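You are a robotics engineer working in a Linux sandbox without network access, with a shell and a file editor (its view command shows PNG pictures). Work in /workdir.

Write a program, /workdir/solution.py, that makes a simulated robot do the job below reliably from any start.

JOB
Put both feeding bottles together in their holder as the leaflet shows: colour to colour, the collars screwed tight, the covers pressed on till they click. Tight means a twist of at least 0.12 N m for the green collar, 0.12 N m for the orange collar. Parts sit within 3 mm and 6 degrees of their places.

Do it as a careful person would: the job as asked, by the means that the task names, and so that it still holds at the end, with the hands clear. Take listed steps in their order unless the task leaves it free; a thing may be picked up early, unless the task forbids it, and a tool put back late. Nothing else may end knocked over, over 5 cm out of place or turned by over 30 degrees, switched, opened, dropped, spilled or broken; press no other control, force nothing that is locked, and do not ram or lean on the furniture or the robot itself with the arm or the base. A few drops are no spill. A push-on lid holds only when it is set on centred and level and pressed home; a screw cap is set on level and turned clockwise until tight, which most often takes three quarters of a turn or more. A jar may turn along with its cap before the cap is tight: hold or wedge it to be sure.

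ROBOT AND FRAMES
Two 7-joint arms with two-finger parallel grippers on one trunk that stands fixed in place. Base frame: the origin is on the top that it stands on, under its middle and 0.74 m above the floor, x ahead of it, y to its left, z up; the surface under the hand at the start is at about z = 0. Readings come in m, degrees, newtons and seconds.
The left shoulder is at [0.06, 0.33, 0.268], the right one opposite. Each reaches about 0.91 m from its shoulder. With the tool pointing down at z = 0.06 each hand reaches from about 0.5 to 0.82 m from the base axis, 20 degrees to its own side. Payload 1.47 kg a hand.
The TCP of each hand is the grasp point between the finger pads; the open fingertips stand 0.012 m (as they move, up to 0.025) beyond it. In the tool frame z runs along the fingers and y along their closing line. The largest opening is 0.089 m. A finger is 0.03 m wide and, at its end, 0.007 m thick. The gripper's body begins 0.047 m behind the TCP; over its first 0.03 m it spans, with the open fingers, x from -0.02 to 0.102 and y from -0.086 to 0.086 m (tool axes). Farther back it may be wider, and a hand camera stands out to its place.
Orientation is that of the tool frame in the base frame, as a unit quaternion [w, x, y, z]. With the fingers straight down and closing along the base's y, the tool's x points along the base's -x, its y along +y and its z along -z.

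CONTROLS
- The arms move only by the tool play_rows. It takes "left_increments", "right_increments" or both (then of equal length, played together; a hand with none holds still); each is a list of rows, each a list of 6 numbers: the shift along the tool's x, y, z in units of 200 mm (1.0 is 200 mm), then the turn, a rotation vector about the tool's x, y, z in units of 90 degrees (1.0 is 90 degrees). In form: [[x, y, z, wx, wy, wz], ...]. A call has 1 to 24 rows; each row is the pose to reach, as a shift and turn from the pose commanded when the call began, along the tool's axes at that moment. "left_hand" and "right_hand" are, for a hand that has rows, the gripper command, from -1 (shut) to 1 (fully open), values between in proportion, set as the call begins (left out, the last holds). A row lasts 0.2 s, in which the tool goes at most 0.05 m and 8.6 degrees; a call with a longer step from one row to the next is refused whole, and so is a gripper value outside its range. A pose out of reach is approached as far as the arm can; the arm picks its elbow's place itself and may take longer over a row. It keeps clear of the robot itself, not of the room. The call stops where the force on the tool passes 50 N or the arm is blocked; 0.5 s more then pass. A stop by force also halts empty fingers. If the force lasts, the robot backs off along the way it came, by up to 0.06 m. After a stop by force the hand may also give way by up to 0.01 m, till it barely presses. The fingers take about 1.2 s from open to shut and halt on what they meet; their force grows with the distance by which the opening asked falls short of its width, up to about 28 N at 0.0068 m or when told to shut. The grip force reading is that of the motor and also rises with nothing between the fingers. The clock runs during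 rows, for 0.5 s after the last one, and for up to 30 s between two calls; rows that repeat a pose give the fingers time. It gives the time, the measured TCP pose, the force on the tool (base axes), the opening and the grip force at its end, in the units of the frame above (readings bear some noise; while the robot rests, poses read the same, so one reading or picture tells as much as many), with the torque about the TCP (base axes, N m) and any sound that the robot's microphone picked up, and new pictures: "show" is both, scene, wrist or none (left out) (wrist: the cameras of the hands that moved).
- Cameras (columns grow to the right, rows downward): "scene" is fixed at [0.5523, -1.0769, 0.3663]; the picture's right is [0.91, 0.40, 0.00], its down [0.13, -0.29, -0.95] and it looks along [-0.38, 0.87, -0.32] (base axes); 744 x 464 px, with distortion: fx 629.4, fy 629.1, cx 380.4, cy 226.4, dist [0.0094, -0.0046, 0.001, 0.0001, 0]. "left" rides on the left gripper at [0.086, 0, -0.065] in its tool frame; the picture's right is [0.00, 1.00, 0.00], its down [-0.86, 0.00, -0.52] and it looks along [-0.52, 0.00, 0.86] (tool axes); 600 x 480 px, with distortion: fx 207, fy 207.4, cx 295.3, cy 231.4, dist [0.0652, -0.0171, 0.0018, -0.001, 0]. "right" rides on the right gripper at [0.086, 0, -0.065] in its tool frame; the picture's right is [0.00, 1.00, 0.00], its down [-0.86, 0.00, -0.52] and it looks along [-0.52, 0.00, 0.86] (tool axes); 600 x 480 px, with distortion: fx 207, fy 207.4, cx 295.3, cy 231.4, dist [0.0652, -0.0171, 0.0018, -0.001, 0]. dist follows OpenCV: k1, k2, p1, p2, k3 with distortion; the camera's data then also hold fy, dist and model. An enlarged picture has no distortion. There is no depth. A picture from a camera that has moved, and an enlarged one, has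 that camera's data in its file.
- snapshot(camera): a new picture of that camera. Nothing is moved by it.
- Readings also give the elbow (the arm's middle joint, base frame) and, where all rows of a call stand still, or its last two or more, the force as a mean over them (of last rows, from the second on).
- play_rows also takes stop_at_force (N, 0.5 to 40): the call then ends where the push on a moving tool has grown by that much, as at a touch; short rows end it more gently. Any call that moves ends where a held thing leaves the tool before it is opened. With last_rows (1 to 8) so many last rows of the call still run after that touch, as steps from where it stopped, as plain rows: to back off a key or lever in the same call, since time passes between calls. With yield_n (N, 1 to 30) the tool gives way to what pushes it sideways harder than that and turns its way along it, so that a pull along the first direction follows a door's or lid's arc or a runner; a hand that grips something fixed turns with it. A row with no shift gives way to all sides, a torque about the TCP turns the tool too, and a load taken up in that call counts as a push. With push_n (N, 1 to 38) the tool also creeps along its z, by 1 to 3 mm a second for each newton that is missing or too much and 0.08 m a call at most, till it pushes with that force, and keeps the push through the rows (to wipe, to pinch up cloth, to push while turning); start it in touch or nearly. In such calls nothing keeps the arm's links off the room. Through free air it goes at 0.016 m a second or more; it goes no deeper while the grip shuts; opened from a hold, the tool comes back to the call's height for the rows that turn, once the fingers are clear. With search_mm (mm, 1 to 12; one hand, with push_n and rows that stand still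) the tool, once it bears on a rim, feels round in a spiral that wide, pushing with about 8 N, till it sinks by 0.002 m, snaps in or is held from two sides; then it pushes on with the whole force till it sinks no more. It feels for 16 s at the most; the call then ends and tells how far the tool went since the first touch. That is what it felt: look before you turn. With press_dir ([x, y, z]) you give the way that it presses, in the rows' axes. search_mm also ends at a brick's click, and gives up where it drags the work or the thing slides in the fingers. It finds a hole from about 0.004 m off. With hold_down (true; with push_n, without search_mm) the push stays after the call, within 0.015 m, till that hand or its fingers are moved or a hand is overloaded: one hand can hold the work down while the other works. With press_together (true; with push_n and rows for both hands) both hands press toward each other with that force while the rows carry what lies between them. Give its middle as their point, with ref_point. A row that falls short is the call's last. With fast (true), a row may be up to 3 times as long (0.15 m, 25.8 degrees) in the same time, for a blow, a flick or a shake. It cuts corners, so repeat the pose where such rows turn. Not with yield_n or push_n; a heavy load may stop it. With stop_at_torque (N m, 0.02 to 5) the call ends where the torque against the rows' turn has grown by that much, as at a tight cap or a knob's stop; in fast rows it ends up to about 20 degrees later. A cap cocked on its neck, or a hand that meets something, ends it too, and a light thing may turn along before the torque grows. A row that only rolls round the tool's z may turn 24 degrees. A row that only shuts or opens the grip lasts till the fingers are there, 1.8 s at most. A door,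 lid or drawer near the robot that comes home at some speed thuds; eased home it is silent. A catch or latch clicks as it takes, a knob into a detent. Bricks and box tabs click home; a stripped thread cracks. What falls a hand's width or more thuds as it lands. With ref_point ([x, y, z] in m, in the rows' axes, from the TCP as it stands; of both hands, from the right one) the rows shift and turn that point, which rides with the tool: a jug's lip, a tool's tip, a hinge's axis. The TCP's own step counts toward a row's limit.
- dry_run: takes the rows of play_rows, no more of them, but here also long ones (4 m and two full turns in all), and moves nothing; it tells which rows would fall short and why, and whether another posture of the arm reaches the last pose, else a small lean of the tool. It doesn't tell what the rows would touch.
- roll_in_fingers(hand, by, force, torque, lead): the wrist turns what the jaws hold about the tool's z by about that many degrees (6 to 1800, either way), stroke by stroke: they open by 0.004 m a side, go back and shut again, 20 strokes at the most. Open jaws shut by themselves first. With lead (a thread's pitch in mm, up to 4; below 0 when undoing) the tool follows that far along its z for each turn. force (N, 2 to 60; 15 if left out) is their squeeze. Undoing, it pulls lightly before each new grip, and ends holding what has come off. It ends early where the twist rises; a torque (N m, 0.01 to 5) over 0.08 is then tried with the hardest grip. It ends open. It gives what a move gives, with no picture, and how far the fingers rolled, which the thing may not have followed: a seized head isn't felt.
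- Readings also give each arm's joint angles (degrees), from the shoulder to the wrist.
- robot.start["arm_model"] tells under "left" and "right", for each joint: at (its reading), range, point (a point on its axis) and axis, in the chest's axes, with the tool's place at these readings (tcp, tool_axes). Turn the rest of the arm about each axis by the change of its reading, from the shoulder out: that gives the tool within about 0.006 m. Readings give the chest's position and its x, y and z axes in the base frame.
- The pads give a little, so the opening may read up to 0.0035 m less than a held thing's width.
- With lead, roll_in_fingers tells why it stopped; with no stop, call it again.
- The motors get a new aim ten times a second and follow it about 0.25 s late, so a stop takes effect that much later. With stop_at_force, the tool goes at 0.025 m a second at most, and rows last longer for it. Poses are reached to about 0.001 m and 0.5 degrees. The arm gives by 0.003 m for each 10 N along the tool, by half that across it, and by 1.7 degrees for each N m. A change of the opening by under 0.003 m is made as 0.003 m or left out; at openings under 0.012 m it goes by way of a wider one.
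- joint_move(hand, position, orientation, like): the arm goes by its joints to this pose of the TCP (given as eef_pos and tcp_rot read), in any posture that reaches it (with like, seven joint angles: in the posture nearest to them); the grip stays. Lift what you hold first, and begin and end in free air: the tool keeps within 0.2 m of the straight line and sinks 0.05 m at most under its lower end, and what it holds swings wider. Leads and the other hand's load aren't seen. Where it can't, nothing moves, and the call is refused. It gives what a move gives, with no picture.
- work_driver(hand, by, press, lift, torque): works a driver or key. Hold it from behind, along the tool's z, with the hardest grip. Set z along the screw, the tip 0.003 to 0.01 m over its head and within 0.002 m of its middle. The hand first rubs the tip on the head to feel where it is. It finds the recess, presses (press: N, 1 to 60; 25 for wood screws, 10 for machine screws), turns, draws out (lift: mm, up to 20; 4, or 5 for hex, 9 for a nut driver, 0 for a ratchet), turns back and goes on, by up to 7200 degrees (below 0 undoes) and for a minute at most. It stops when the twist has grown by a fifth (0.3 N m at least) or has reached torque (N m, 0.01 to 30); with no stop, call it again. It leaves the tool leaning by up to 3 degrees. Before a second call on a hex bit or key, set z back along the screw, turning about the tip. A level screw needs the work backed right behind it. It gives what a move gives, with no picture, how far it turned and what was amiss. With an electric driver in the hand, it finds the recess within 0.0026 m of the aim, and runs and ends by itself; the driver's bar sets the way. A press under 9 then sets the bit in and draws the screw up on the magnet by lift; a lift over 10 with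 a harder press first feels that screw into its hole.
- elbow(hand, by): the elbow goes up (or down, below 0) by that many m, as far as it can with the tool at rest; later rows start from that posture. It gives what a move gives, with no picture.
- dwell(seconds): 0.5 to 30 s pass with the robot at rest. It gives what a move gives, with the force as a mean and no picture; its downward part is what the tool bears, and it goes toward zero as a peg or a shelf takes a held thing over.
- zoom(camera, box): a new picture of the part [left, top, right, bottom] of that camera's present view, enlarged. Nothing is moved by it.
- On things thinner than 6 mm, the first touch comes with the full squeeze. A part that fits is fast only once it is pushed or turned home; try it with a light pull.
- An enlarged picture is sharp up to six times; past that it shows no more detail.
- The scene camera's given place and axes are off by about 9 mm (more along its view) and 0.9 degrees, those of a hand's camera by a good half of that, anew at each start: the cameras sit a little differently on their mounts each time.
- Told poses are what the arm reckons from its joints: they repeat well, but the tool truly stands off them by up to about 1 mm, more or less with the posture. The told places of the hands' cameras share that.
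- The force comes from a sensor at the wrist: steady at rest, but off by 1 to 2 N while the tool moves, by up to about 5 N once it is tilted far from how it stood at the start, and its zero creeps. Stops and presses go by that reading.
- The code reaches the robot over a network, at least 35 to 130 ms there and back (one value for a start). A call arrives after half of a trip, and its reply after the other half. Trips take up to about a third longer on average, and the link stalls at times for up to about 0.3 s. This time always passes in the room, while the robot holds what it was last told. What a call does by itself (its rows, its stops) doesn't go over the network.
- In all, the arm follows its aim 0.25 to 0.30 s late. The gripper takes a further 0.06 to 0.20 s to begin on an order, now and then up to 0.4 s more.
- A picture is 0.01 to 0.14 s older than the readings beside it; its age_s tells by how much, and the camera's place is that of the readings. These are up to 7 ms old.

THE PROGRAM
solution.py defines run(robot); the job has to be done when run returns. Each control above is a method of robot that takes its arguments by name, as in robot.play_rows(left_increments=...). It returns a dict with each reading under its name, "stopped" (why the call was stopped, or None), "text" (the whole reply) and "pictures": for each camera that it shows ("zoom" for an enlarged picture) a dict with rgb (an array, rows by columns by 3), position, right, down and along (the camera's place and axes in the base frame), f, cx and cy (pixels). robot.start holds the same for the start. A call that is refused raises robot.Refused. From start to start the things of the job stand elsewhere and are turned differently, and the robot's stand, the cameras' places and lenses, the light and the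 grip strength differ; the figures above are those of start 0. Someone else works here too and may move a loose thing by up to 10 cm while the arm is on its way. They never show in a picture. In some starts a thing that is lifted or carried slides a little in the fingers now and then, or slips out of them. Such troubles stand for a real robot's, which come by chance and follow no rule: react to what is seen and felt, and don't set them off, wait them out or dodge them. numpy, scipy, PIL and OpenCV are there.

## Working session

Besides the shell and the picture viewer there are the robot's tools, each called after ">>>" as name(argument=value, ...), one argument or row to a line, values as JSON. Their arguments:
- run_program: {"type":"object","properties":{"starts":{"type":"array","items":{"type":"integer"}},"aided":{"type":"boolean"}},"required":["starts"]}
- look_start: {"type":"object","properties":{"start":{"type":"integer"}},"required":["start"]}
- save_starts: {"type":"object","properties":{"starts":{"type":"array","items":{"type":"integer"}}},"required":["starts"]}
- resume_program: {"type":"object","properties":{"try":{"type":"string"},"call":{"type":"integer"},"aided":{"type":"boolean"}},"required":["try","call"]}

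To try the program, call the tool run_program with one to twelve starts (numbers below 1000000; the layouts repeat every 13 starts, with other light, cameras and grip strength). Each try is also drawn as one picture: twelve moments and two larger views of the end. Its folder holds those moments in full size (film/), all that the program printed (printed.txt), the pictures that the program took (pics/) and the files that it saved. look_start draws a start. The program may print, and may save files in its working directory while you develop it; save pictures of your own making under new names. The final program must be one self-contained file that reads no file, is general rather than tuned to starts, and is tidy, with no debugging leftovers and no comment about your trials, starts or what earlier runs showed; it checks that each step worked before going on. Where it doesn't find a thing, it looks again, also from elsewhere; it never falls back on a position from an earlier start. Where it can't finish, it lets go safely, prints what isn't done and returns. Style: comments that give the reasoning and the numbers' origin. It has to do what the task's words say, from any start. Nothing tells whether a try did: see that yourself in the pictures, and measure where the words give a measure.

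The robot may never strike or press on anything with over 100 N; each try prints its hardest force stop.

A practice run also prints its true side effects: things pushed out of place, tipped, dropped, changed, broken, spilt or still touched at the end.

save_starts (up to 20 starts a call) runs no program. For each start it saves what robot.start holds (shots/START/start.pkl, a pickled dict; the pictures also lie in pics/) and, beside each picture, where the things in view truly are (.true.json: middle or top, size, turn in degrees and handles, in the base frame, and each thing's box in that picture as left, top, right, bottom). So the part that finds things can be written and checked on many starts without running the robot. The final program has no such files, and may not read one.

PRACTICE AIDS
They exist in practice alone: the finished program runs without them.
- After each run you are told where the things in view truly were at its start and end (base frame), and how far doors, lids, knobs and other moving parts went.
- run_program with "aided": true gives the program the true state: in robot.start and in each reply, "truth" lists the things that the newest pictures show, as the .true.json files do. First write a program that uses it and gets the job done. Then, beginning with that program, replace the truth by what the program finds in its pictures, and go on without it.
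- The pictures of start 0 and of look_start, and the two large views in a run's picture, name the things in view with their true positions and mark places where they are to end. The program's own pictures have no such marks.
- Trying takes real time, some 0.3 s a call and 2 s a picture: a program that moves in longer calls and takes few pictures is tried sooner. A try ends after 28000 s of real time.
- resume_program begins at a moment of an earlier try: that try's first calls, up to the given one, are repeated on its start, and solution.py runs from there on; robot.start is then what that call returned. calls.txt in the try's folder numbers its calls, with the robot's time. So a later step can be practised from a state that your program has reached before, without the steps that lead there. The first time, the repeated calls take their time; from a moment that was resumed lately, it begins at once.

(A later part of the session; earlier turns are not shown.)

```bash
cd /workdir; cat src/a_geometry.py src/b_vision.py
```

```text
from collections import Counter, namedtuple

import cv2
import numpy as np
from scipy.optimize import least_squares
from scipy.spatial.transform import Rotation

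MM = 1e-3
UP = np.array([0.0, 0.0, 1.0])


# ---------------------------------------------------------------- geometry
# A pose is a 4 x 4 matrix; lengths are in metres and angles in degrees.

def pose_of(position, rotation=np.eye(3)):
    pose = np.eye(4)
    pose[:3, :3], pose[:3, 3] = rotation, position
    return pose


def turn(axis_times_degrees):
    return Rotation.from_rotvec(axis_times_degrees, degrees=True).as_matrix()


def apply(pose, points):
    return points @ pose[:3, :3].T + pose[:3, 3]


def at_height(position, z):
    return np.array([position[0], position[1], z])


def heading(degrees):
    return np.array([np.cos(np.radians(degrees)), np.sin(np.radians(degrees)), 0.0])


def bearing(vector):
    return np.degrees(np.arctan2(vector[1], vector[0]))


def apart(a, b):
    """Distance on the table's plane."""
    return float(np.hypot(a[0] - b[0], a[1] - b[1]))


def wrap(degrees):
    return (degrees + 180) % 360 - 180


def tilt_of(pose):
    return np.degrees(np.arccos(np.clip(pose[2, 2], -1, 1)))


def ramp(value, low, high):
    return np.clip((value - low) / (high - low), 0, 1)


def unit(vectors):
    return vectors / np.maximum(np.linalg.norm(vectors, axis=-1, keepdims=True), 1e-12)


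def ray_hits_box(eye, points, low, high):
    """Whether the way from the eye to each point leads through an axis-aligned box."""
    way = points - eye
    way = np.where(np.abs(way) < 1e-9, 1e-9, way)
    a, b = (np.asarray(low) - eye) / way, (np.asarray(high) - eye) / way
    enter, leave = np.minimum(a, b).max(-1), np.maximum(a, b).min(-1)
    return (enter < leave) & (enter < 1) & (leave > 0)


def fingertip(opening):
    """How far the fingertips stand beyond the TCP: they swing on 55 mm links, hinged 9 mm off the pad."""
    def drop(w):
        return np.sqrt(0.055 ** 2 - (w / 2 - 0.009) ** 2)
    return 0.012 + drop(opening) - drop(0.089)


class Solid:
    """A round part. Profile and rings are (radius, height) in mm; rings are edges seen inside its outline."""

    def __init__(self, profile, rings=(), above=-1.0):
        self.profile = np.array(profile, float) * MM
        self.rings = np.array(rings, float).reshape(-1, 2) * MM
        self.radius, self.height = self.profile.max(0)
        self.above = above * MM
        self.skin = np.array([r * heading(a) + z * UP for r, z in self.profile for a in range(0, 360, 30)])

    def radius_at(self, heights):
        return np.interp(heights, self.profile[:, 1], self.profile[:, 0], left=0, right=0)

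    def surface(self, heights):
        """Points all round the wall at those heights (mm)."""
        return np.array([self.radius_at(z * MM) * heading(a) + z * MM * UP for z in heights for a in range(0, 360, 15)])

    def upper(self, above):
        """The same part where only what lies above that height (mm) is in sight."""
        return Solid(self.profile / MM, self.rings / MM, above)

    def edges(self, eye):
        """Points on the edges seen from the eye and each edge's direction, all in the part's frame."""
        reach, side = np.hypot(eye[0], eye[1]), np.arctan2(eye[1], eye[0])
        points, directions, outline = [], [], []

        def add(r, z, angle, direction, on_outline):
            points.append(np.c_[r * np.cos(angle), r * np.sin(angle), z + 0 * angle])
            directions.append(direction)
            outline.append(np.full(len(angle), on_outline))

        for circles, on_outline in ((self.profile, True), (self.rings, False)):
            for r, z in circles:
                angle = side + np.linspace(0, 2 * np.pi, int(r / (0.3 * MM)) + 4, endpoint=False)
                add(r, z, angle, np.c_[-np.sin(angle), np.cos(angle), 0 * angle], on_outline)
        # Along a wall the outline runs where the line of sight grazes it.
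        for (r0, z0), (r1, z1) in zip(self.profile, self.profile[1:]):
            count = int((z1 - z0) / (2 * MM))
            if count:
                slope = (r1 - r0) / (z1 - z0)
                cosine = (r0 + slope * (eye[2] - z0)) / max(reach, 1e-6)
                share = (np.arange(count) + 0.5) / count
                for sign in (-1, 1) if abs(cosine) < 1 else ():
                    angle = np.full(count, side + sign * np.arccos(cosine))
                    add(r0 + share * (r1 - r0), z0 + share * (z1 - z0), angle,
                        np.c_[slope * np.cos(angle), slope * np.sin(angle), np.ones(count)], True)
        points, directions, outline = map(np.concatenate, (points, directions, outline))
        # A ring must have none of the part before it, an outline none before or behind it.
        steps = np.geomspace(0.7 * MM, 0.11, 36)
        steps = np.r_[steps, -steps]
        line = points[:, None] + steps[:, None] * unit(eye - points)[:, None]
        inside = np.hypot(line[..., 0], line[..., 1]) < self.radius_at(line[..., 2]) - 0.05 * MM
        keep = ~inside[:, steps > 0].any(1) & ~(outline & inside.any(1)) & (points[:, 2] > self.above)
        return points[keep], directions[keep]

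    def hides(self, eye, points):
        """Whether the part stands between the eye and the points, all in the part's frame."""
        heights = np.linspace(0, self.height, int(self.height / (3 * MM)))
        way = points - eye
        share = (heights - eye[2]) / np.where(np.abs(way[:, 2:]) < 1e-9, 1e-9, way[:, 2:])
        off = np.hypot(eye[0] + share * way[:, :1], eye[1] + share * way[:, 1:2])
        return ((off < self.radius_at(heights) + 1.5 * MM) & (share > 0) & (share < 1)).any(1)


# The parts' sizes, measured in enlarged pictures.
BOTTLE = Solid([(23, 0), (26.1, 3.8), (26.1, 82.2), (18, 96.2), (18, 112.2)],
               rings=[(18, 112.2), (15.3, 112.2), (26.2, 7.9), (26.2, 17.4), (26.2, 74.2), (26.2, 81.9)])
VENT = Solid([(4, 0), (4, 62), (13.7, 80), (13.7, 87.9), (17.5, 88), (17.5, 91.1), (9, 91.2), (9, 99.5), (7.5, 101.1)],
             rings=[(2.9, 101.1), (7.5, 101.1), (17.5, 91.1)])
TEAT = Solid([(17.5, 0), (17.5, 2.6), (13.3, 2.7), (13.3, 13.3), (10.9, 19.5), (5.4, 25.4), (5, 31), (6.2, 36.1),
              (3.7, 41.1)], rings=[(17.5, 2.6)])
COLLAR = Solid([(23.3, 0), (23.3, 15.5), (20.9, 16.1), (20.9, 21.7)], rings=[(14.1, 21.7), (19.5, 0)])
COVER = Solid([(24.7, 0), (24.6, 10.5), (21, 34.3), (14, 45.7)], rings=[(14, 45.7)])
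SOCKET = Solid([(32.6, 0), (32.6, 34.2)], rings=[(32.6, 34.2), (28.8, 34.2)], above=30)


# ---------------------------------------------------------------- pictures

# The hand camera's place in the tool frame, as the data sheet gives it.
MOUNT = pose_of([0.086, 0, -0.0642],
                Rotation.from_matrix(np.array([[0, 1, 0], [-0.856, 0, -0.517], [-0.517, 0, 0.856]]).T).as_matrix())


class View:
    """A picture of the hand camera. `error` is how the camera truly sits against its told place."""

    def __init__(self, picture, error, opening):
        self.rgb = np.asarray(picture["rgb"], np.float32)
        self.focal = np.array([picture["f"], picture.get("fy", picture["f"])])
        self.centre = np.array([picture["cx"], picture["cy"]])
        self.dist = picture.get("dist")
        axes = np.c_[picture["right"], picture["down"], picture["along"]]
        self.told = pose_of(picture["position"], Rotation.from_matrix(axes).as_matrix())
        self.tool = self.told @ np.linalg.inv(MOUNT)
        self.error, self.opening = error, opening
        self.gradients = {}

    @property
    def camera(self):
        return self.told @ self.error

    def project(self, points):
        local = apply(np.linalg.inv(self.camera), points)
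        xy = local[..., :2] / np.maximum(local[..., 2:], 1e-3)
        if self.dist is not None:
            k1, k2, p1, p2, _ = self.dist
            x, y = xy[..., 0], xy[..., 1]
            r2 = x * x + y * y
            # The lens model holds only inside the picture; past its corners it would fold back.
            scale = 1 + k1 * np.minimum(r2, 3.5) + k2 * np.minimum(r2, 3.5) ** 2
            xy = np.stack([x * scale + 2 * p1 * x * y + p2 * (r2 + 2 * x * x),
                           y * scale + 2 * p2 * x * y + p1 * (r2 + 2 * y * y)], -1)
        return xy * self.focal + self.centre

    def pixels_per_metre(self, point):
        return self.focal[0] / max(apply(np.linalg.inv(self.camera), point)[2], 0.03)

    def sees(self, points):
        """Whether the points lie in the picture and not behind the fingers or the gripper's body."""
        pixel = self.project(points)
        seen = ((pixel > 2) & (pixel < np.array(self.rgb.shape[1::-1]) - 3)).all(-1)
        to_tool = np.linalg.inv(self.tool)
        eye, local = apply(to_tool, self.camera[:3, 3]), apply(to_tool, points)
        pad, tip = self.opening / 2 - 0.8 * MM, fingertip(self.opening) + 1 * MM
        for side in ([1, 1, 1], [1, -1, 1]):
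            for low, high in (([-0.0155, pad, -0.03], [0.0155, pad + 0.009, tip]),
                              ([-0.0155, pad, -0.03], [0.0155, pad + 0.016, tip - 0.016]),
                              ([-0.02, pad, -0.1], [0.02, pad + 0.045, tip - 0.04]),
                              ([-0.04, 0, -0.2], [0.04, 0.06, -0.06])):
                seen &= ~ray_hits_box(eye * side, local * side, low, high)
        return seen

    def gradient(self, blur):
        """Colour gradients along columns and rows. The root evens out bright and dim light."""
        blur = 0.8 * 1.35 ** round(np.log(max(blur / 0.8, 1)) / np.log(1.35))      # few sizes, to save memory
        if blur not in self.gradients:
            self.gradients = dict(list(self.gradients.items())[-1:])
            smooth = cv2.GaussianBlur(np.sqrt(self.rgb / self.rgb.mean()), (0, 0), blur)
            self.gradients[blur] = [cv2.Sobel(smooth, cv2.CV_32F, *order) * blur / 8 for order in ((1, 0), (0, 1))]
        return self.gradients[blur]

    def contrast(self, pixels, normals, blur):
        """Edge strength at the pixels, across the given normals."""
        by_column, by_row = (sample(image, pixels) for image in self.gradient(blur))
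        return np.linalg.norm(by_column * normals[..., :1] + by_row * normals[..., 1:], axis=-1)


def sample(image, pixels):
    return cv2.remap(image, pixels.astype(np.float32), None, cv2.INTER_LINEAR)


EDGE = 0.02     # contrast of a faint but real edge; grain stays under half of it


def seen_edges(view, solid, pose, hidden=None):
    """The part's edge points that the view shows (part's frame), with their pixels and picture normals."""
    points, directions = solid.edges(apply(np.linalg.inv(pose), view.camera[:3, 3]))
    seen = view.sees(apply(pose, points))
    if hidden is not None:
        seen &= ~hidden(view.camera[:3, 3], apply(pose, points))
    points, directions = points[seen], directions[seen]
    pixels = view.project(apply(pose, points))
    along = unit(view.project(apply(pose, points + 0.2 * MM * directions)) - pixels)
    return points, pixels, along[:, ::-1] * [1, -1]


def match_edges(view, solid, pose, reach, hidden=None):
    """For each edge point the pixel of the nearest clear edge within reach, and a weight for it."""
    points, pixels, normals = seen_edges(view, solid, pose, hidden)
    if not len(points):
        return points, pixels, normals, np.zeros(0)
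    span = max(reach * view.pixels_per_metre(pose[:3, 3]), 2.0)
    steps = np.linspace(-span, span, 25)
    strength = view.contrast(pixels[:, None] + steps[:, None] * normals[:, None], normals[:, None], span / 5)
    left, middle, right = strength[:, :-2], strength[:, 1:-1], strength[:, 2:]
    merit = (middle >= left) * (middle > right) * np.sqrt(middle) * np.exp(-(steps[1:-1] / span) ** 2)
    best = np.arange(len(points)), merit.argmax(1)
    left, middle, right = left[best], middle[best], right[best]
    between = 0.5 * (right - left) / np.maximum(2 * middle - left - right, 1e-9)
    offset = steps[1:-1][best[1]] + np.clip(between, -0.5, 0.5) * (steps[1] - steps[0])
    return points, pixels + offset[:, None] * normals, normals, (merit[best] > 0) * ramp(middle, EDGE / 4, EDGE)


def edge_score(views, solid, pose, shifts=np.zeros((1, 3)), blur=0.4 * MM, hidden=None, most=1000):
    """How well the part's edges lie on the pictures' edges, for each shift of the part."""
    total, count = np.zeros(len(shifts)), 0
    for view in views:
        points, _, normals = seen_edges(view, solid, pose, hidden)
        points, normals = (values[::len(points) // most + 1] for values in (points, normals))
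        if len(points):
            pixels = view.project(apply(pose, points) + shifts[:, None])
            scale = blur * view.pixels_per_metre(pose[:3, 3])
            across = view.contrast(pixels, normals, scale)
            along = view.contrast(pixels, normals[:, ::-1] * [1, -1], scale)
            # Contrast along an edge speaks against it, so clutter earns nothing.
            total += ((across - along) / (across + along + EDGE)).sum(1)
            count += len(points)
    return total / max(count, 30)


def fit_edges(views, solid, pose, spread, hidden=None, reaches=(3, 2, 1.2, 0.8)):
    """The pose near the given one at which the edges fit best.

    spread: how far the part may be off, along (m) and about (degrees) the x, y, z of its present frame.
    """
    spread, start, change = np.array(spread, float), pose, np.zeros(6)

    def moved(by):
        return start @ pose_of(by[:3] * spread[:3], turn(by[3:] * spread[3:]))

    for reach in np.array(reaches) * MM:
        matches = [(view, view.pixels_per_metre(pose[:3, 3]), *match_edges(view, solid, pose, reach, hidden))
                   for view in views]

        def misfit(by):
            parts = [by * 0.3]
            for view, scale, points, pixels, normals, weights in matches:
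                off = ((view.project(apply(moved(by), points)) - pixels) * normals).sum(1)
                parts.append(weights * off / max(0.3 * reach * scale, 0.5))
            return np.concatenate(parts)

        change = least_squares(misfit, change, loss="cauchy", x_scale=1.0, max_nfev=8).x
        pose = moved(change)
    return pose


def fit_standing(views, solid, position, reach, hidden=None):
    """Where an upright part of known height stands within reach of the position, and its edge score."""
    step = max(reach / 10, 1 * MM)
    line = np.arange(-reach, reach + step / 2, step)
    shifts = np.array([(x, y, 0) for x in line for y in line if np.hypot(x, y) <= reach])
    pose = pose_of(position)
    pose[:3, 3] += shifts[edge_score(views, solid, pose, shifts, 0.6 * step, hidden).argmax()]
    pose = fit_edges(views, solid, pose, [0.005, 0.005, 0, 0, 0, 0], hidden)
    return pose[:3, 3], edge_score(views, solid, pose, hidden=hidden)[0]


def fit_any_pose(views, kind, point, is_coloured, hidden=None):
    """The pose and edge score of a part that may lie any way, with one of its anchors near the point."""
    solid, line = kind.solid, np.arange(-0.036, 0.0361, 0.003)
    ball = np.array([(x, y, z) for x in line for y in line for z in line if np.linalg.norm((x, y, z)) < 0.0165])
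    disc = np.array([(x, y, 0) for x in line for y in line if np.hypot(x, y) < 0.037])
    tries = []
    # Most parts come to rest flat on the table, and then their height is known.
    resting = [(tilt, True) for tilt in (0, kind.lying, 180) if point[2] < solid.height + 0.02]
    for tilt, rests in resting + [(tilt, False) for tilt in range(0, 181, 15)]:
        for side in np.linspace(0, 360, max(round(24 * (1 + rests) * np.sin(np.radians(tilt))), 1), endpoint=False):
            for anchor in kind.anchors:
                pose = pose_of(point, turn(side * UP) @ turn([0, tilt, 0])) @ pose_of(-anchor * UP)
                lowest = apply(pose, solid.skin)[:, 2].min()
                shifts = disc - lowest * UP if rests else ball[ball[:, 2] + lowest > -0.006]
                if len(shifts):
                    scores = edge_score(views, solid, pose, shifts, 2 * MM, hidden, most=50)
                    group = (rests, np.searchsorted([1, 50, 130], tilt))
                    tries.append((scores.max(), group, pose_of(shifts[scores.argmax()]) @ pose))
    tries.sort(key=lambda item: -item[0])
    # Standing, lying and upside down can look much alike, so the best of each group get a closer fit.
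    best = None, 0
    for group in sorted({item[1] for item in tries}):
        starts = (pose for _, its_group, pose in tries if its_group == group and is_coloured(pose))
        for _, pose in zip(range(4 if group[1] == 2 else 2), starts):
            pose = fit_edges(views, solid, pose, [0.01, 0.01, 0.01, 15, 15, 0], hidden, (6, 4, 3, 2, 1.2, 0.8))
            score = edge_score(views, solid, pose, hidden=hidden)[0]
            if score > best[1] and apply(pose, solid.skin)[:, 2].min() > -0.007 and is_coloured(pose):
                best = pose, score
    return best


class Outline:
    """The edges of a gripped part just as one picture shows them, squashed or not; stands in for its Solid."""

    def __init__(self, view, solid, pose):
        points, pixels, normals, weights = match_edges(view, solid, pose, 2 * MM)
        picture_axes = (pose[:3, :3].T @ view.camera[:3, :2]).T
        depth = apply(np.linalg.inv(view.camera) @ pose, points)[:, 2:]
        points = points + (pixels - view.project(apply(pose, points))) * depth / view.focal @ picture_axes
        self.points = points[weights > 0.7]
        self.directions = (normals[:, ::-1] * [-1, 1] @ picture_axes)[weights > 0.7]

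    def edges(self, eye):
        return self.points, self.directions
```

```bash
cd /workdir; cat src/c_search.py src/d_arm.py
```

```text
# ---------------------------------------------------------------- finding things on the table

BASE = np.array([0.06, -0.33, 0.0])     # the right arm's foot
MAST = np.zeros(3)
CELL = 4 * MM
GRID = np.stack(np.meshgrid(np.arange(-0.2, 0.76, CELL), np.arange(-0.8, 0.36, CELL), indexing="ij"), -1)
LEAFLET_WIDTH, LEAFLET_DEPTH, LEAFLET_HEIGHT = 0.42, 0.193, 0.265
SOCKET_PITCH = 0.11


def near_the_arm():
    """The cells within the arm's reach that the robot itself does not stand on."""
    from_base = np.linalg.norm(GRID - BASE[:2], axis=-1)
    return (from_base > 0.065) & (from_base < 0.7) & (np.linalg.norm(GRID - MAST[:2], axis=-1) > 0.06)


def table_colour(views):
    """The table fills most of the ground round the arm, so the median there is its colour."""
    ground = np.array([BASE + r * heading(a) for r in np.arange(0.1, 0.45, 0.02) for a in range(-30, 100, 3)])
    pixels = np.concatenate([sample(v.rgb, v.project(ground)[None])[0][v.sees(ground)] for v in views])
    for _ in range(3):
        colour = np.median(pixels, axis=0)
        off = np.ptp(np.log((pixels + 4) / (colour + 4)), axis=1)
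        pixels = pixels[off <= np.percentile(off, 75)]
    return colour


def colour_maps(view, table):
    """For each colour how surely each pixel has it. Ratios to the table's colour cancel light and cast."""
    ratio = np.log((cv2.GaussianBlur(view.rgb, (0, 0), 0.7) + 4) / (table + 4)).astype(np.float32)
    light = ratio[..., 1]
    # White things are 0.16 redder and 0.14 less blue than the table.
    red, blue = ratio[..., 0] - light - 0.16, ratio[..., 2] - light + 0.14
    burnt_out = ramp(view.rgb.min(-1), 225, 245)
    grey = np.maximum(ramp(np.hypot(red, blue), 0.15, 0.08), burnt_out)
    maps = {"green": ramp(np.minimum(-red, -blue), 0.02, 0.12),
            "orange": ramp(red - blue, 0.12, 0.3) * ramp(red, -0.08, 0.0),
            "blue": ramp(blue - red + 0.3 * np.minimum(light, 0.4), 0.42, 0.52),
            "grey": grey * ramp(light, -0.7, -0.4),
            "white": grey * ramp(light, -0.15, 0.15),
            "dark": ramp(light, -0.3, -0.7),
            "table": ramp(np.hypot(red + 0.16, blue - 0.14), 0.14, 0.09) * ramp(light, -0.9, -0.6)}
    return {name: values.astype(np.float32) for name, values in maps.items()}


# What a part looks like from above: (colour, height, inner and outer radius in mm, share that is enough).
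# A share of 0 means that the colour must be absent there.
def collar_marks(colour):
    return [(colour, 20, 15, 22, 0.8), ("dark", 22, 0, 10, 0.8), (colour, 11, 32, 38, 0)]


def cover_marks(colour):
    return [(colour, 42, 0, 12, 1), (colour, 15, 0, 22, 1), (colour, 20, 38, 44, 0)]


BOTTLE_MARKS = [("grey", 108, 0, 18, 0.8), ("grey", 45, 0, 24, 0.7), ("grey", 80, 40, 46, 0)]
TEAT_MARKS = [("orange", 3, 0, 15, 0.9), ("orange", 28, 0, 5, 0.9), ("orange", 10, 24, 30, 0)]
VENT_MARKS = [("blue", 91, 0, 16, 0.9), ("blue", 91, 24, 30, 0)]
SOCKET_MARKS = [("dark", 30, 0, 22, 0.6), ("grey", 34, 27, 33, 0.8), ("dark", 34, 28, 36, 0)]


def covered(view, shapes):
    """Which pixels lie within the outline of one of the shapes, each a set of points."""
    mask = np.zeros(view.rgb.shape[:2], np.uint8)
    for points in shapes:
        cv2.fillConvexPoly(mask, cv2.convexHull(view.project(points).clip(-5000, 5000).astype(np.int32)), 1)
    return cv2.dilate(mask, np.ones((3, 3), np.uint8)) > 0


def cell_of(points):
    index = np.round((points[..., :2] - GRID[0, 0]) / CELL).astype(int).clip(0, np.array(GRID.shape[:2]) - 1)
    return index[..., 0], index[..., 1]


class Survey:
    """A few wide pictures, laid out on a grid over the table."""

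    def __init__(self, views, table, hidden=None):
        self.views, self.table, self.hidden = views, table, hidden
        self.colours = [colour_maps(view, table) for view in views]
        self.layers = {}

    def layer(self, index, height):
        """Pixels of the grid lifted to that height (mm), and where the view sees it from near enough."""
        view = self.views[index]
        if (index, height) not in self.layers:
            if len(self.layers) > 30:
                self.layers.clear()
            points = np.dstack([GRID, np.full(GRID.shape[:2], height * MM)])
            coarse, eye = points[1::3, 1::3], view.camera[:3, 3]
            seen = view.sees(coarse) & (np.linalg.norm(coarse - eye, axis=-1) < 0.6)
            if self.hidden is not None:
                seen &= ~self.hidden(eye, coarse)
            seen = cv2.resize(seen.astype(np.float32), GRID.shape[1::-1], interpolation=cv2.INTER_NEAREST)
            self.layers[index, height] = view.project(points).astype(np.float32), seen
        return self.layers[index, height]

    def share(self, index, colour_map, height, inner, outer):
        """How much of a ring round each cell has the colour in that view. Lengths are in mm."""
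        pixels, seen = self.layer(index, round(height))
        line = np.arange(-15, 16) * CELL / MM
        radius = np.hypot(line, line[:, None])
        ring = ((radius >= inner) & (radius <= outer)).astype(np.float32)
        return cv2.filter2D(sample(colour_map, pixels) * seen, -1, ring / ring.sum()).clip(0, 1)

    def likeness(self, marks, foot):
        """For each cell, how much a part with these marks seems to stand there."""
        scores = []
        for index, colours in enumerate(self.colours):
            score = 1.0
            for colour, height, inner, outer, enough in marks:
                share = self.share(index, colours[colour], height + foot / MM, inner, outer)
                score = score * (np.minimum(share / enough, 1) if enough else 1 - share)
            scores.append(score)
        # The two best views count: in the others the part may be hidden.
        return np.sort(scores, axis=0)[-2:].mean(0)

    def nearest_views(self, point):
        near = sorted(self.views, key=lambda view: apart(view.camera[:3, 3], point))
        return [view for view in near if view.sees(point[None])[0]][:2]

    def candidates(self, solid, marks, foot, allowed, count=4):
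        """The likeliest places of a part as (merit, position), checked against its outline."""
        score = self.likeness(marks, foot) * allowed
        found = []
        for _ in range(count):
            cell = np.unravel_index(score.argmax(), score.shape)
            if score[cell] < 0.12:
                break
            near = self.nearest_views(at_height(GRID[cell], foot + solid.height))
            position, edges = fit_standing(near, solid, at_height(GRID[cell], foot), 0.008, self.hidden)
            found.append((score[cell] * max(edges, 0), position))
            score = score * (np.linalg.norm(GRID - GRID[cell], axis=-1) > 0.03)
        return sorted(found, key=lambda item: -item[0])

    def table_top(self):
        """The cells that lie well inside the table's edges."""
        cells = np.argwhere(self.likeness([("table", 0, 0, 16, 1)], 0) > 0.9)
        top = cv2.fillConvexPoly(np.zeros(GRID.shape[:2], np.uint8), cv2.convexHull(cells[:, ::-1].astype(np.int32)), 1)
        return np.pad(top[1:-1, 1:-1], 1) > 0

    def patches(self, maps, count=4):
        """Points in space where two views agree on a patch; `maps` tell for each view which pixels count."""
        heights, scores = range(10, 170, 10), []
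        for height in heights:
            shares = [self.share(index, colour_map, height, 0, 14) for index, colour_map in enumerate(maps)]
            # Low places come first: that is where things come to rest.
            scores.append(np.sqrt(np.sort(shares, axis=0)[-2:].prod(0)) * (1 - height / 600))
        scores, found = np.array(scores) * near_the_arm(), []
        while len(found) < count and scores.max() > 0.08:
            level, *cell = np.unravel_index(scores.argmax(), scores.shape)
            found.append(at_height(GRID[tuple(cell)], heights[level] * MM))
            scores *= np.linalg.norm(GRID - GRID[tuple(cell)], axis=-1) > 0.035
        return found

    def greenness(self, position):
        """How much more green than orange shows on the two bands of a bottle that stands there."""
        bands = position + np.array([0.026 * heading(a) + z * UP for a in range(0, 360, 15) for z in (0.012, 0.0775)])
        return sum(sample(colours["green"] - colours["orange"], view.project(bands)[None])[0][view.sees(bands)].sum()
                   for view, colours in zip(self.views, self.colours))

    def leaflet(self):
        """The middle of the leaflet's lower edge, with y pointing away behind it: white meets the table there."""
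        layers = [self.layer(index, 4) for index in range(len(self.views))]
        white = sum(sample(colours["white"], pixels) * seen for colours, (pixels, seen) in zip(self.colours, layers))
        white = white / np.maximum(sum(seen for _, seen in layers), 1)
        line = np.arange(-64, 65) * CELL
        best = -1, None
        for angle in np.arange(-120, 30, 1.5):
            along = np.abs(line[:, None] * heading(angle)[0] + line * heading(angle)[1]) - LEAFLET_WIDTH / 2
            behind = line[:, None] * heading(angle + 90)[0] + line * heading(angle + 90)[1]
            strip = ramp(np.abs(behind), 0, CELL) * ramp(np.abs(behind), 0.018, 0.014) * (along < 0.04)
            kernel = strip * np.where((behind > 0) & (along < 0), 1, -1)
            score = cv2.filter2D(white, -1, (kernel / strip.sum()).astype(np.float32))
            cell = np.unravel_index(score.argmax(), score.shape)
            if score[cell] > best[0]:
                best = score[cell], pose_of(at_height(GRID[cell], 0), turn(angle * UP))
        return best[1]


def leaflet_hides(leaflet, eye, points):
    slope = np.degrees(np.arctan2(LEAFLET_HEIGHT, LEAFLET_DEPTH))
    to_board = np.linalg.inv(leaflet @ pose_of(np.zeros(3), turn([slope, 0, 0])))
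    return ray_hits_box(apply(to_board, eye), apply(to_board, points), [-LEAFLET_WIDTH / 2, 0.005, -0.01],
                        [LEAFLET_WIDTH / 2, np.hypot(LEAFLET_HEIGHT, LEAFLET_DEPTH), 0])


def calibrate(views, solid, position):
    """How the camera truly sits, from pictures of one part taken all round it; also the rest error in m."""
    error, spread = np.eye(4), [0.01, 0.01, 0.01, 0, 0, 0]
    poses = [pose_of(fit_standing([view], solid, position, 0.022)[0]) for view in views]
    found = np.zeros(8)
    for _ in range(2):
        poses = [fit_edges([view], solid, pose, spread) for view, pose in zip(views, poses)]
        matches = [match_edges(view, solid, pose, 0.8 * MM) for view, pose in zip(views, poses)]

        def offsets(guess):
            place = position + at_height(guess[6:] * MM, 0)
            for view, (points, pixels, normals, weights) in zip(views, matches):
                view.error = pose_of(guess[:3] * MM, turn(guess[3:6]))
                off = ((view.project(place + points) - pixels) * normals).sum(1)
                yield weights * off / view.pixels_per_metre(place) / MM

        # The data sheet's tolerances (5 mm, half a degree) hold what the pictures leave open.
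        found = least_squares(lambda guess: np.r_[np.concatenate(list(offsets(guess))) / 5, guess[:3] / 20,
                                                  guess[3:6] / 2], found, loss="soft_l1", f_scale=0.1).x
        rest = max(np.median(np.abs(off)) if len(off) > 30 else np.inf for off in offsets(found)) * MM
        error = views[0].error
        poses = [pose_of(position + at_height(found[6:] * MM, 0))] * len(views)
    return error, rest


# ---------------------------------------------------------------- the arm

OPEN = 0.089
SHOULDER = BASE + 0.268 * UP
DOWN = np.diag([1.0, -1.0, -1.0])       # fingers down, the camera's side toward x


class Trouble(Exception):
    """A step did not work out; it may be tried again."""


class Dropped(Trouble):
    """The part is no longer in the hand."""


def hand_at(position, yaw, hold):
    """The tool's pose when a frame in which it has the pose `hold` stands upright at that position."""
    return pose_of(position, turn(yaw * UP)) @ hold


def raised(pose, by):
    return pose_of(by * UP) @ pose


def difference(a, b):
    """The shift and the rotation vector (degrees) from pose a to pose b, along a's axes."""
    step = np.linalg.inv(a) @ b
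    return step[:3, 3], Rotation.from_matrix(step[:3, :3]).as_rotvec(degrees=True)


def in_steps(start, poses, length, swing):
    """The straight way through the poses, cut into steps of at most that length and swing."""
    steps = []
    for pose in poses:
        shift, rotation = difference(start, pose)
        count = int(max(np.linalg.norm(shift) / length, np.linalg.norm(rotation) / swing)) + 1
        steps += [start @ pose_of(shift * i / count, turn(rotation * i / count)) for i in range(1, count + 1)]
        start = pose
    return steps


def arc(start, goal):
    """Poses on a way round the arm's foot, the wrist turning the way that keeps its last joint in range."""
    def polar(pose):
        out, yaw = pose[:3, 3] - BASE, bearing(pose[:3, 0])
        values = [np.hypot(out[0], out[1]), wrap(bearing(out) - 45) + 45, out[2], wrap(yaw - bearing(out))]
        return np.r_[values, Rotation.from_matrix(turn(-yaw * UP) @ pose[:3, :3] @ DOWN).as_rotvec(degrees=True)]

    a, b, mast = polar(start), polar(goal), bearing(MAST - BASE)
    swing = abs(b[1] - a[1]) + abs(b[3] - a[3])
    poses = []
    for share in np.linspace(0, 1, min(int(swing / 15) + 2, 14))[1:]:
        radius, side, z, twist, *lean = a + share * (b - a)
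        # Nearer than 0.2 m to its foot the arm cannot turn the hand freely, so the way bulges outward.
        radius += max(0.2 - radius, 0) * min(3 * share, 3 - 3 * share, 1) * min(swing / 60, 1)
        # Farther out than that, the camera would not get past the mast.
        if share < 1 and min(a[1], b[1]) < mast < max(a[1], b[1]):
            radius = min(radius, 0.2 + 0.006 * max(abs(side - mast) - 15, 0))
        pose = pose_of(BASE + radius * heading(side) + z * UP, turn((side + twist) * UP) @ turn(lean) @ DOWN)
        while share < 1 and elbow_room(pose) < 0.025:
            pose = pose_of(0.005 * heading(side)) @ pose
        poses.append(pose)
    return poses


class Arm:
    """The right arm, which does all the work, and its camera."""

    def __init__(self, robot):
        self.robot, self.state = robot, robot.start
        self.lens = robot.start["pictures"]["right"]
        self.camera_error = np.eye(4)
        self.clicks = 0         # how many the microphone has picked up

    def call(self, control, **arguments):
        try:
            reply = getattr(self.robot, control)(**arguments)
        except self.robot.Refused as refusal:
            raise Trouble(f"{control} was refused: {refusal}") from None
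        if "right_eef_pos" in reply:
            self.state = reply
        self.clicks += any(word in str(reply.get("heard")) for word in ("snap", "click"))
        if "left the tool" in (reply.get("stopped") or ""):
            raise Dropped("the part slipped out of the fingers")
        return reply

    def pose(self, hand="right"):
        w, x, y, z = self.state[hand + "_tcp_rot"]
        return pose_of(self.state[hand + "_eef_pos"], Rotation.from_quat([x, y, z, w]).as_matrix())

    @property
    def opening(self):
        return self.state["right_width"]

    def rows(self, poses, hand="right"):
        steps = (difference(self.pose(hand), pose) for pose in poses)
        return [np.r_[shift / 0.2, rotation / 90].tolist() for shift, rotation in steps]

    def reaches(self, poses):
        # A dry run takes 24 rows; the first ones, high up in the air, are thinned out if need be.
        while len(poses) > 24:
            poses = poses[1:8:2] + poses[8:]
        try:
            return "fall short" not in self.call("dry_run", right_increments=self.rows(poses))["text"]
        except Trouble:
            return False

    def play(self, poses, length=0.045, swing=8.0, **options):
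        """Moves through the poses until something stops the arm; returns the last reply."""
        steps = in_steps(self.pose(), poses, length, swing)
        if options.get("fast"):
            steps.append(steps[-1])
        while True:
            reply = self.call("play_rows", right_increments=self.rows(steps[:22]), **options)
            steps = steps[22:]
            if reply["stopped"] or not steps:
                return reply
            steps = in_steps(self.pose(), steps[:1], length, swing) + steps[1:]

    def move(self, poses, opening=None, **options):
        """A move through free air, which has to arrive."""
        if opening is not None:
            options["right_hand"] = 2 * opening / OPEN - 1
        if options.get("fast"):
            options.update(length=0.07, swing=16.0)
        reply = self.play(poses, **options)
        shift, rotation = difference(self.pose(), poses[-1])
        if reply["stopped"] or np.linalg.norm(shift) > 0.008 or np.linalg.norm(rotation) > 3:
            raise Trouble(f"the arm did not arrive ({reply['stopped'] or 'out of reach'})")

    def lift(self, by):
        self.play([raised(self.pose(), by)], length=0.025)

    def push_down(self, force, poses=None, **options):
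        """Presses straight down with that force, standing still or moving through the poses."""
        rows = [[0] * 6] * 12 if poses is None else self.rows(poses)
        return self.call("play_rows", right_increments=rows, push_n=force, press_dir=(-self.pose()[2, :3]).tolist(),
                         **options)

    def grip(self, opening):
        for _ in range(4):
            try:
                return self.call("play_rows", right_increments=[[0] * 6], right_hand=2 * opening / OPEN - 1)
            except Dropped:
                pass    # a soft part that gives way under the pads stops the call just like one that slips out

    def holds(self):
        """Whether something is between the pads. At rest the motor is idle, unless they are shut on each other."""
        return self.state["right_grip_force"] > 1 and self.opening > 0.003

    def look(self):
        return View(self.call("snapshot", camera="right")["pictures"]["right"], self.camera_error, self.opening)

    def look_closely(self, point, size):
        """An enlarged picture that shows a ball of that diameter round the point."""
        camera = self.pose() @ MOUNT
        wide = View(dict(self.lens, position=camera[:3, 3], right=camera[:3, 0], down=camera[:3, 1],
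                         along=camera[:3, 2]), self.camera_error, self.opening)
        whole = np.array(wide.rgb.shape[1::-1])
        half = whole / 2 * np.clip(size * wide.pixels_per_metre(point) / whole[1], 1 / 6, 1)
        middle = np.clip(wide.project(point), half, whole - half)
        reply = self.call("zoom", camera="right", box=[int(v) for v in np.r_[middle - half, middle + half]])
        return View(reply["pictures"]["zoom"], self.camera_error, self.opening)


def hand_points(opening):
    """Points on the hand's skin in the tool frame, from the data sheet and from side views of it."""
    pad, tip = opening / 2, fingertip(opening)
    finger = [(pad, tip), (pad + 0.007, tip), (pad + 0.011, tip - 0.015), (pad + 0.015, tip - 0.03),
              (pad + 0.024, tip - 0.045), (pad + 0.042, tip - 0.06), (pad + 0.042, tip - 0.085)]
    points = [(x, side * y, z) for y, z in finger for x in (-0.015, 0, 0.015) for side in (-1, 1)]
    slices = [(-0.022, 0.022, 0.05, -0.047), (-0.032, 0.032, 0.052, -0.08),         # body
              (-0.04, 0.04, 0.052, -0.12), (-0.045, 0.045, 0.045, -0.17), (-0.06, 0.06, 0.06, -0.23),
              (0.07, 0.09, 0.018, -0.047), (0.065, 0.102, 0.018, -0.058),           # camera and its stick
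              (0.04, 0.102, 0.018, -0.082),
              (-0.065, -0.035, 0.02, -0.07), (-0.065, -0.035, 0.02, -0.12)]         # box at the back
    for back, front, half, z in slices:
        points += [(x, y, z) for x in np.linspace(back, front, 4) for y in np.linspace(-half, half, int(half / 0.008) + 1)]
    return np.array(points)


def wrist_centre(pose):
    """Where the fifth and sixth joints meet: 0.247 m behind the TCP and 76 mm off its axis, toward the arm's foot."""
    along, middle = pose[:3, 2], apply(pose, -0.247 * UP)
    inward = unit(at_height(BASE - middle, 0))
    return middle + 0.076 * unit(inward - (inward @ along) * along)


def elbow_room(pose):
    """How far the wrist is from the 0.134 m off the shoulder at which the elbow is at its end."""
    return np.linalg.norm(wrist_centre(pose) - SHOULDER) - 0.134


def is_cramped(pose):
    """Nearer in than this, the arm swings its elbow aside and moves are apt to stick."""
    return elbow_room(pose) < 0.009
```

```bash
cd /workdir; cat src/e_room.py; cat src/i_run.py
```

```text
# ---------------------------------------------------------------- the things and the room they take

class Kind:
    """What all parts of one kind share. Lengths are given in mm; heights on the part count from its foot."""

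    def __init__(self, name, solid, marks, colour=None, paint=(), anchors=(), waists=(), lying=90, topples=0,
                 foot=0, seat=0, tips=0, width=0, gives=0):
        self.name, self.solid = name, solid
        self.marks = marks                          # for a bottle's colour, how it looks from above
        self.colour = colour                        # its own colour, where that is not the bottle's
        self.paint = solid.surface(paint)           # points that have that colour
        self.anchors = np.array(anchors) * MM       # heights round which it gathers
        self.waists = np.array(waists) * MM         # (height, radius) where it is taken if it has fallen, best first
        self.lying = lying                          # its tilt when it lies on its side
        self.topples = topples                      # a tilt from which it surely falls back on its foot
        self.foot = foot * MM                       # height of its foot where it waits
        self.seat = seat * MM                       # height of its foot once it is set on
        self.tips = tips * MM                       # how far down the fingertips go on it
        self.width = width * MM                     # how wide it is between the pads there
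        self.gives = gives * MM                     # a soft part is squeezed by only so much

    def hold(self, lean):
        """The tool's pose in the part's frame. When it leans, the fingertips' low corner keeps their height."""
        sine = np.sin(np.radians(lean))
        tips = pose_of([-0.018 * sine, 0, self.tips + 0.015 * sine], turn([0, lean, 0]) @ DOWN)
        return tips @ pose_of([0, 0, -fingertip(self.width - self.gives)])


def side_hold(height, radius, lean):
    """The tool's pose in the frame of a part that it takes across a waist, at any angle to its axis."""
    beyond = 0.012 if radius > 0.025 else 0.007
    return pose_of(height * UP, turn([0, lean, 0]) @ DOWN) @ pose_of((beyond - fingertip(2 * radius)) * UP)


# Seats add up from the socket's floor at 8 mm. `topples` is about half the angle at which a part balances.
SOCKETS = Kind("socket", SOCKET, lambda colour: SOCKET_MARKS)
BOTTLES = Kind("bottle", BOTTLE, lambda colour: BOTTLE_MARKS, paint=(11, 14, 77, 79), anchors=(12, 45, 78),
               waists=((60, 26.1), (30, 26.1), (105, 18)), topples=6, seat=8, tips=56, width=52.2)
VENTS = Kind("vent tube", VENT, lambda colour: VENT_MARKS, "blue", paint=(40, 70, 76, 84, 90, 96), anchors=(86,),
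             waists=((89.5, 17.5), (42, 4), (20, 4)), lying=81, foot=8, seat=32, tips=78, width=35)
TEATS = Kind("teat", TEAT, lambda colour: TEAT_MARKS, "orange", paint=(2, 6, 12, 18, 24, 36), anchors=(12,),
             waists=((2, 17.5), (38, 6.2)), lying=109, topples=32, seat=123, tips=4.2, width=26.5, gives=3.5)
COLLARS = Kind("collar", COLLAR, collar_marks, paint=(4, 9, 14, 19), anchors=(11,),
               waists=((8, 23.3),), topples=36, seat=115, tips=3, width=46.6)
COVERS = Kind("cover", COVER, cover_marks, paint=(6, 16, 26, 36, 43), anchors=(21,),
              waists=((7, 24.6),), lying=97, topples=26, seat=128, tips=3, width=49.4, gives=4)
STEPS = (BOTTLES, VENTS, TEATS, COLLARS, COVERS)
COLOURS = ("green", "orange")
RIM, COLLAR_TIGHT, COVER_HOME = 0.120, 0.110, 0.126
THREAD_PITCH, THREAD_TURNS = 0.003, 540


class Part:
    def __init__(self, kind, colour):
        self.kind, self.colour, self.solid = kind, colour, kind.solid
        self.pose = None                # None while its place is unknown or it is in the hand
        self.placed = kind is SOCKETS
        self.astray = False             # it may have fallen, so it need not be standing
        self.left_at = None             # where the hand let go of it, until it has been seen there
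        self.doubted = False            # it is set on, but has yet to be seen sitting right
        self.misses = 0                 # how often in a row the hand has failed to take it where it fell
        self.turned = 0                 # how far a collar has been screwed on
        self.clicked = False            # a cover has been heard to snap on
        self.fastened = False

    def __str__(self):
        if self.kind in (SOCKETS, VENTS, TEATS):
            return f"{self.kind.name} of the {self.colour} bottle"
        return f"{self.colour} {self.kind.name}"

    @property
    def position(self):
        return self.pose[:3, 3]

    @property
    def done(self):
        return self.fastened if self.kind in (COLLARS, COVERS) else self.placed

    @property
    def hue(self):
        return self.kind.colour or self.colour

    @property
    def visible_solid(self):
        """Socket and bottle hide the lower end of what stands in them."""
        covered = {BOTTLES: 30, VENTS: 87}
        return self.solid.upper(covered[self.kind]) if self.placed and self.kind in covered else self.solid

    def posts(self):
        """Upright cylinders (x, y, radius, top) that together contain the part."""
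        if tilt_of(self.pose) < 5:
            # None is so thin that it could slip between the points that stand for the hand.
            return [(*self.position[:2], max(r, 0.01), self.position[2] + z) for r, z in self.solid.profile[1:]]
        heights = np.linspace(0, self.solid.height, int(self.solid.height / 0.008))
        radii = self.solid.radius_at(heights) + 0.002
        return [(x, y, r, z + r) for (x, y, z), r in zip(apply(self.pose, heights[:, None] * UP), radii)]


class Pile:
    """Parts one on another, in a frame on the table under them; stands in for a Solid."""

    def __init__(self, parts):
        self.layers = [(part.visible_solid, part.position[2] * UP) for part in parts]

    def edges(self, eye):
        found = []
        for index, (solid, foot) in enumerate(self.layers):
            points, directions = solid.edges(eye - foot)
            points, free = points + foot, np.ones(len(points), bool)
            for upper, its_foot in self.layers[index + 1:]:
                free &= ~upper.hides(eye - its_foot, points - its_foot)
            found.append((points[free], directions[free]))
        return tuple(map(np.concatenate, zip(*found)))


class Room:
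    """Where everything stands, as far as it is known."""

    def __init__(self):
        self.parts = {(kind, colour): Part(kind, colour) for kind in (SOCKETS, *STEPS) for colour in COLOURS}
        self.leaflet = None
        self.pegs = []          # of the drying stand

    def standing(self, but=()):
        return [part for part in self.parts.values() if part.pose is not None and part not in but]

    def stack(self, colour):
        """The socket of that colour's bottle and what is on it, from the bottom up."""
        return [part for part in self.parts.values() if part.colour == colour and part.placed]

    def move_stack(self, colour, position):
        for part in self.stack(colour):
            part.pose = pose_of(at_height(position, 0 if part.pose is None else part.position[2]))

    def clearance(self, points, but=()):
        """How near the points come to any thing (a lower bound)."""
        posts = [post for part in self.standing(but) for post in part.posts()] + [(*BASE[:2], 0.05, 0.2)]
        posts += [(*peg[:2], radius, top) for peg in self.pegs for radius, top in ((0.008, 0.044), (0.036, 0.008))]
        sockets = [part.position for part in self.standing(but) if part.kind is SOCKETS]
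        if len(sockets) == 2:
            posts += [(*place[:2], 0.046, 0.008) for place in np.linspace(*sockets, 5)]
        posts, points = np.array(posts), points.reshape(-1, 3)
        off = np.hypot(points[:, :1] - posts[:, 0], points[:, 1:2] - posts[:, 1]) - posts[:, 2]
        nearest = np.maximum(off, points[:, 2:] - posts[:, 3]).min()
        if self.leaflet is not None:
            # The leaflet's place is known to about 8 mm across its edge and 20 mm along it.
            x, y, z = apply(np.linalg.inv(self.leaflet), points).T
            before = (LEAFLET_DEPTH * z - LEAFLET_HEIGHT * y) / np.hypot(LEAFLET_DEPTH, LEAFLET_HEIGHT)
            sides = [np.abs(x) - LEAFLET_WIDTH / 2 - 0.02, before - 0.006, y - LEAFLET_DEPTH - 0.02, z - LEAFLET_HEIGHT]
            nearest = min(nearest, np.max(sides, axis=0).min())
        return nearest

    def hides(self, eye, points, but=()):
        hidden = leaflet_hides(self.leaflet, eye, points)
        middle = points.mean(0) if len(points) else eye
        for part in self.standing(but):
            # Only a part near the line of sight is worth the test.
            if np.linalg.norm(np.cross(part.position - eye, unit(middle - eye))) < 0.09 + part.solid.height:
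                to_part = np.linalg.inv(part.pose)
                hidden |= part.solid.hides(apply(to_part, eye), apply(to_part, points))
        return hidden


# ---------------------------------------------------------------- the job

class Job(Fitter):
    def prepare(self):
        """Finds the things and calibrates the camera, looking again from elsewhere if need be."""
        self.park_left_arm()
        for attempt in range(4):
            try:
                self.look_round(12 * attempt)
                collars = [self.room.parts[COLLARS, colour] for colour in COLOURS]
                collars = [collar for collar in collars if collar.pose is not None]
                if not collars or self.room.parts[SOCKETS, "green"].pose is None:
                    raise Trouble("the holder or the collars are not to be seen")
                # The hand can circle the collar that is farthest from the arm's foot best.
                return self.calibrate_camera(max(collars, key=lambda collar: apart(collar.position, BASE)))
            except Trouble as trouble:
                last = trouble
        raise last

    def advance(self, part):
        """Does the next thing that brings the part nearer to being done."""
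        if self.held:
            return self.put(part) if self.held is part and self.exact else self.set_down(self.held)
        if part.placed:
            return self.screw(part) if part.kind is COLLARS else self.press(part)
        if part.left_at is not None:
            point, part.left_at = part.left_at, None
            if not self.inspect(part, point):
                raise Trouble(f"the {part} is not where it was let go")
        if part.pose is None:
            self.search_for(part)
        if self.is_seated(part):
            part.pose, part.placed, part.doubted = pose_of(self.seat_of(part)[0]), True, True
        elif tilt_of(part.pose) > 0:
            self.pick_fallen(part)
        else:
            self.pick_standing(part)

    def is_seated(self, part):
        """Whether a part has come to rest on its seat by itself."""
        half = part.solid.height / 2 * UP
        off = apply(part.pose, half) - self.seat_of(part)[0] - half
        # A collar on the neck has caught the thread and would lift the bottle; the grip that turns it squares it.
        slant, sunk = (12, 0.007) if part.kind is COLLARS else (5, 0.0035)
        return np.hypot(off[0], off[1]) < 0.004 and -sunk < off[2] < 0.0035 and tilt_of(part.pose) < slant

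    def recover(self, part, count):
        """Gets the hand clear after a step went wrong, and looks at how things stand now."""
        self.arm.call("dwell", seconds=1.5)     # time for the fingers to close in if they are empty
        if self.held and self.arm.holds():
            self.exact &= abs(self.arm.opening - self.width) < 0.005
            if not self.exact and count < 3:
                return
        else:
            if self.arm.holds():
                self.arm.grip(min(self.arm.opening + 0.014, OPEN))
            if self.held:
                self.held.astray, self.held = True, None
            if not part.placed and (part.astray or count > 1):
                part.pose, part.astray = None, True
        if part.left_at is None:
            self.look_round(10 * (count % 3))

    def due(self, colours):
        """The first part in the leaflet's order that is not done, or None."""
        parts = (self.room.parts[kind, colour] for kind in STEPS for colour in colours)
        return next((part for part in parts if not part.done), None)

    def work(self):
        """Goes through the leaflet's steps. A bottle that cannot be finished does not hold up the other."""
        colours, steps, troubles, trouble = list(COLOURS), Counter(), Counter(), None
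        while part := self.due(colours):
            steps[part] += 1
            try:
                if trouble:
                    self.recover(part, troubles[part])
                else:
                    self.advance(part)
                trouble = None
            except Trouble as new:
                trouble = str(new)
                troubles[part] += 1
                self.snags.append(self.arm.pose())
            # A part takes three steps at the most, and some six more each time it falls.
            if steps[part] > 36 and not part.done:
                print(f"Giving up on the {part}: {trouble or 'it cannot be brought upright'}.")
                colours.remove(part.colour)

    def withdraw(self):
        """Leaves nothing in the hand, and takes the hand clear."""
        for attempt in range(3):
            try:
                if self.held and attempt < 2:
                    self.set_down(self.held)
                elif self.held:
                    # With no free spot to be had, the part is let go where it first touches down.
                    self.lower(raised(self.arm.pose(), 0.03 - self.arm.pose()[2, 3]), 1, 4)
                    self.let_go(0.024, 0.1)
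                return self.go_home()
            except Trouble:
                self.held = self.held if self.arm.holds() else None


def run(robot):
    job = Job(robot)
    try:
        job.prepare()
        job.work()
    except Trouble as trouble:
        print(f"Cannot begin: {trouble}.")
    job.withdraw()
    undone = [str(part) for part in job.room.parts.values() if not part.done]
    print("Not done: " + ", ".join(undone) + "." if undone else "Both bottles are put together.")
```

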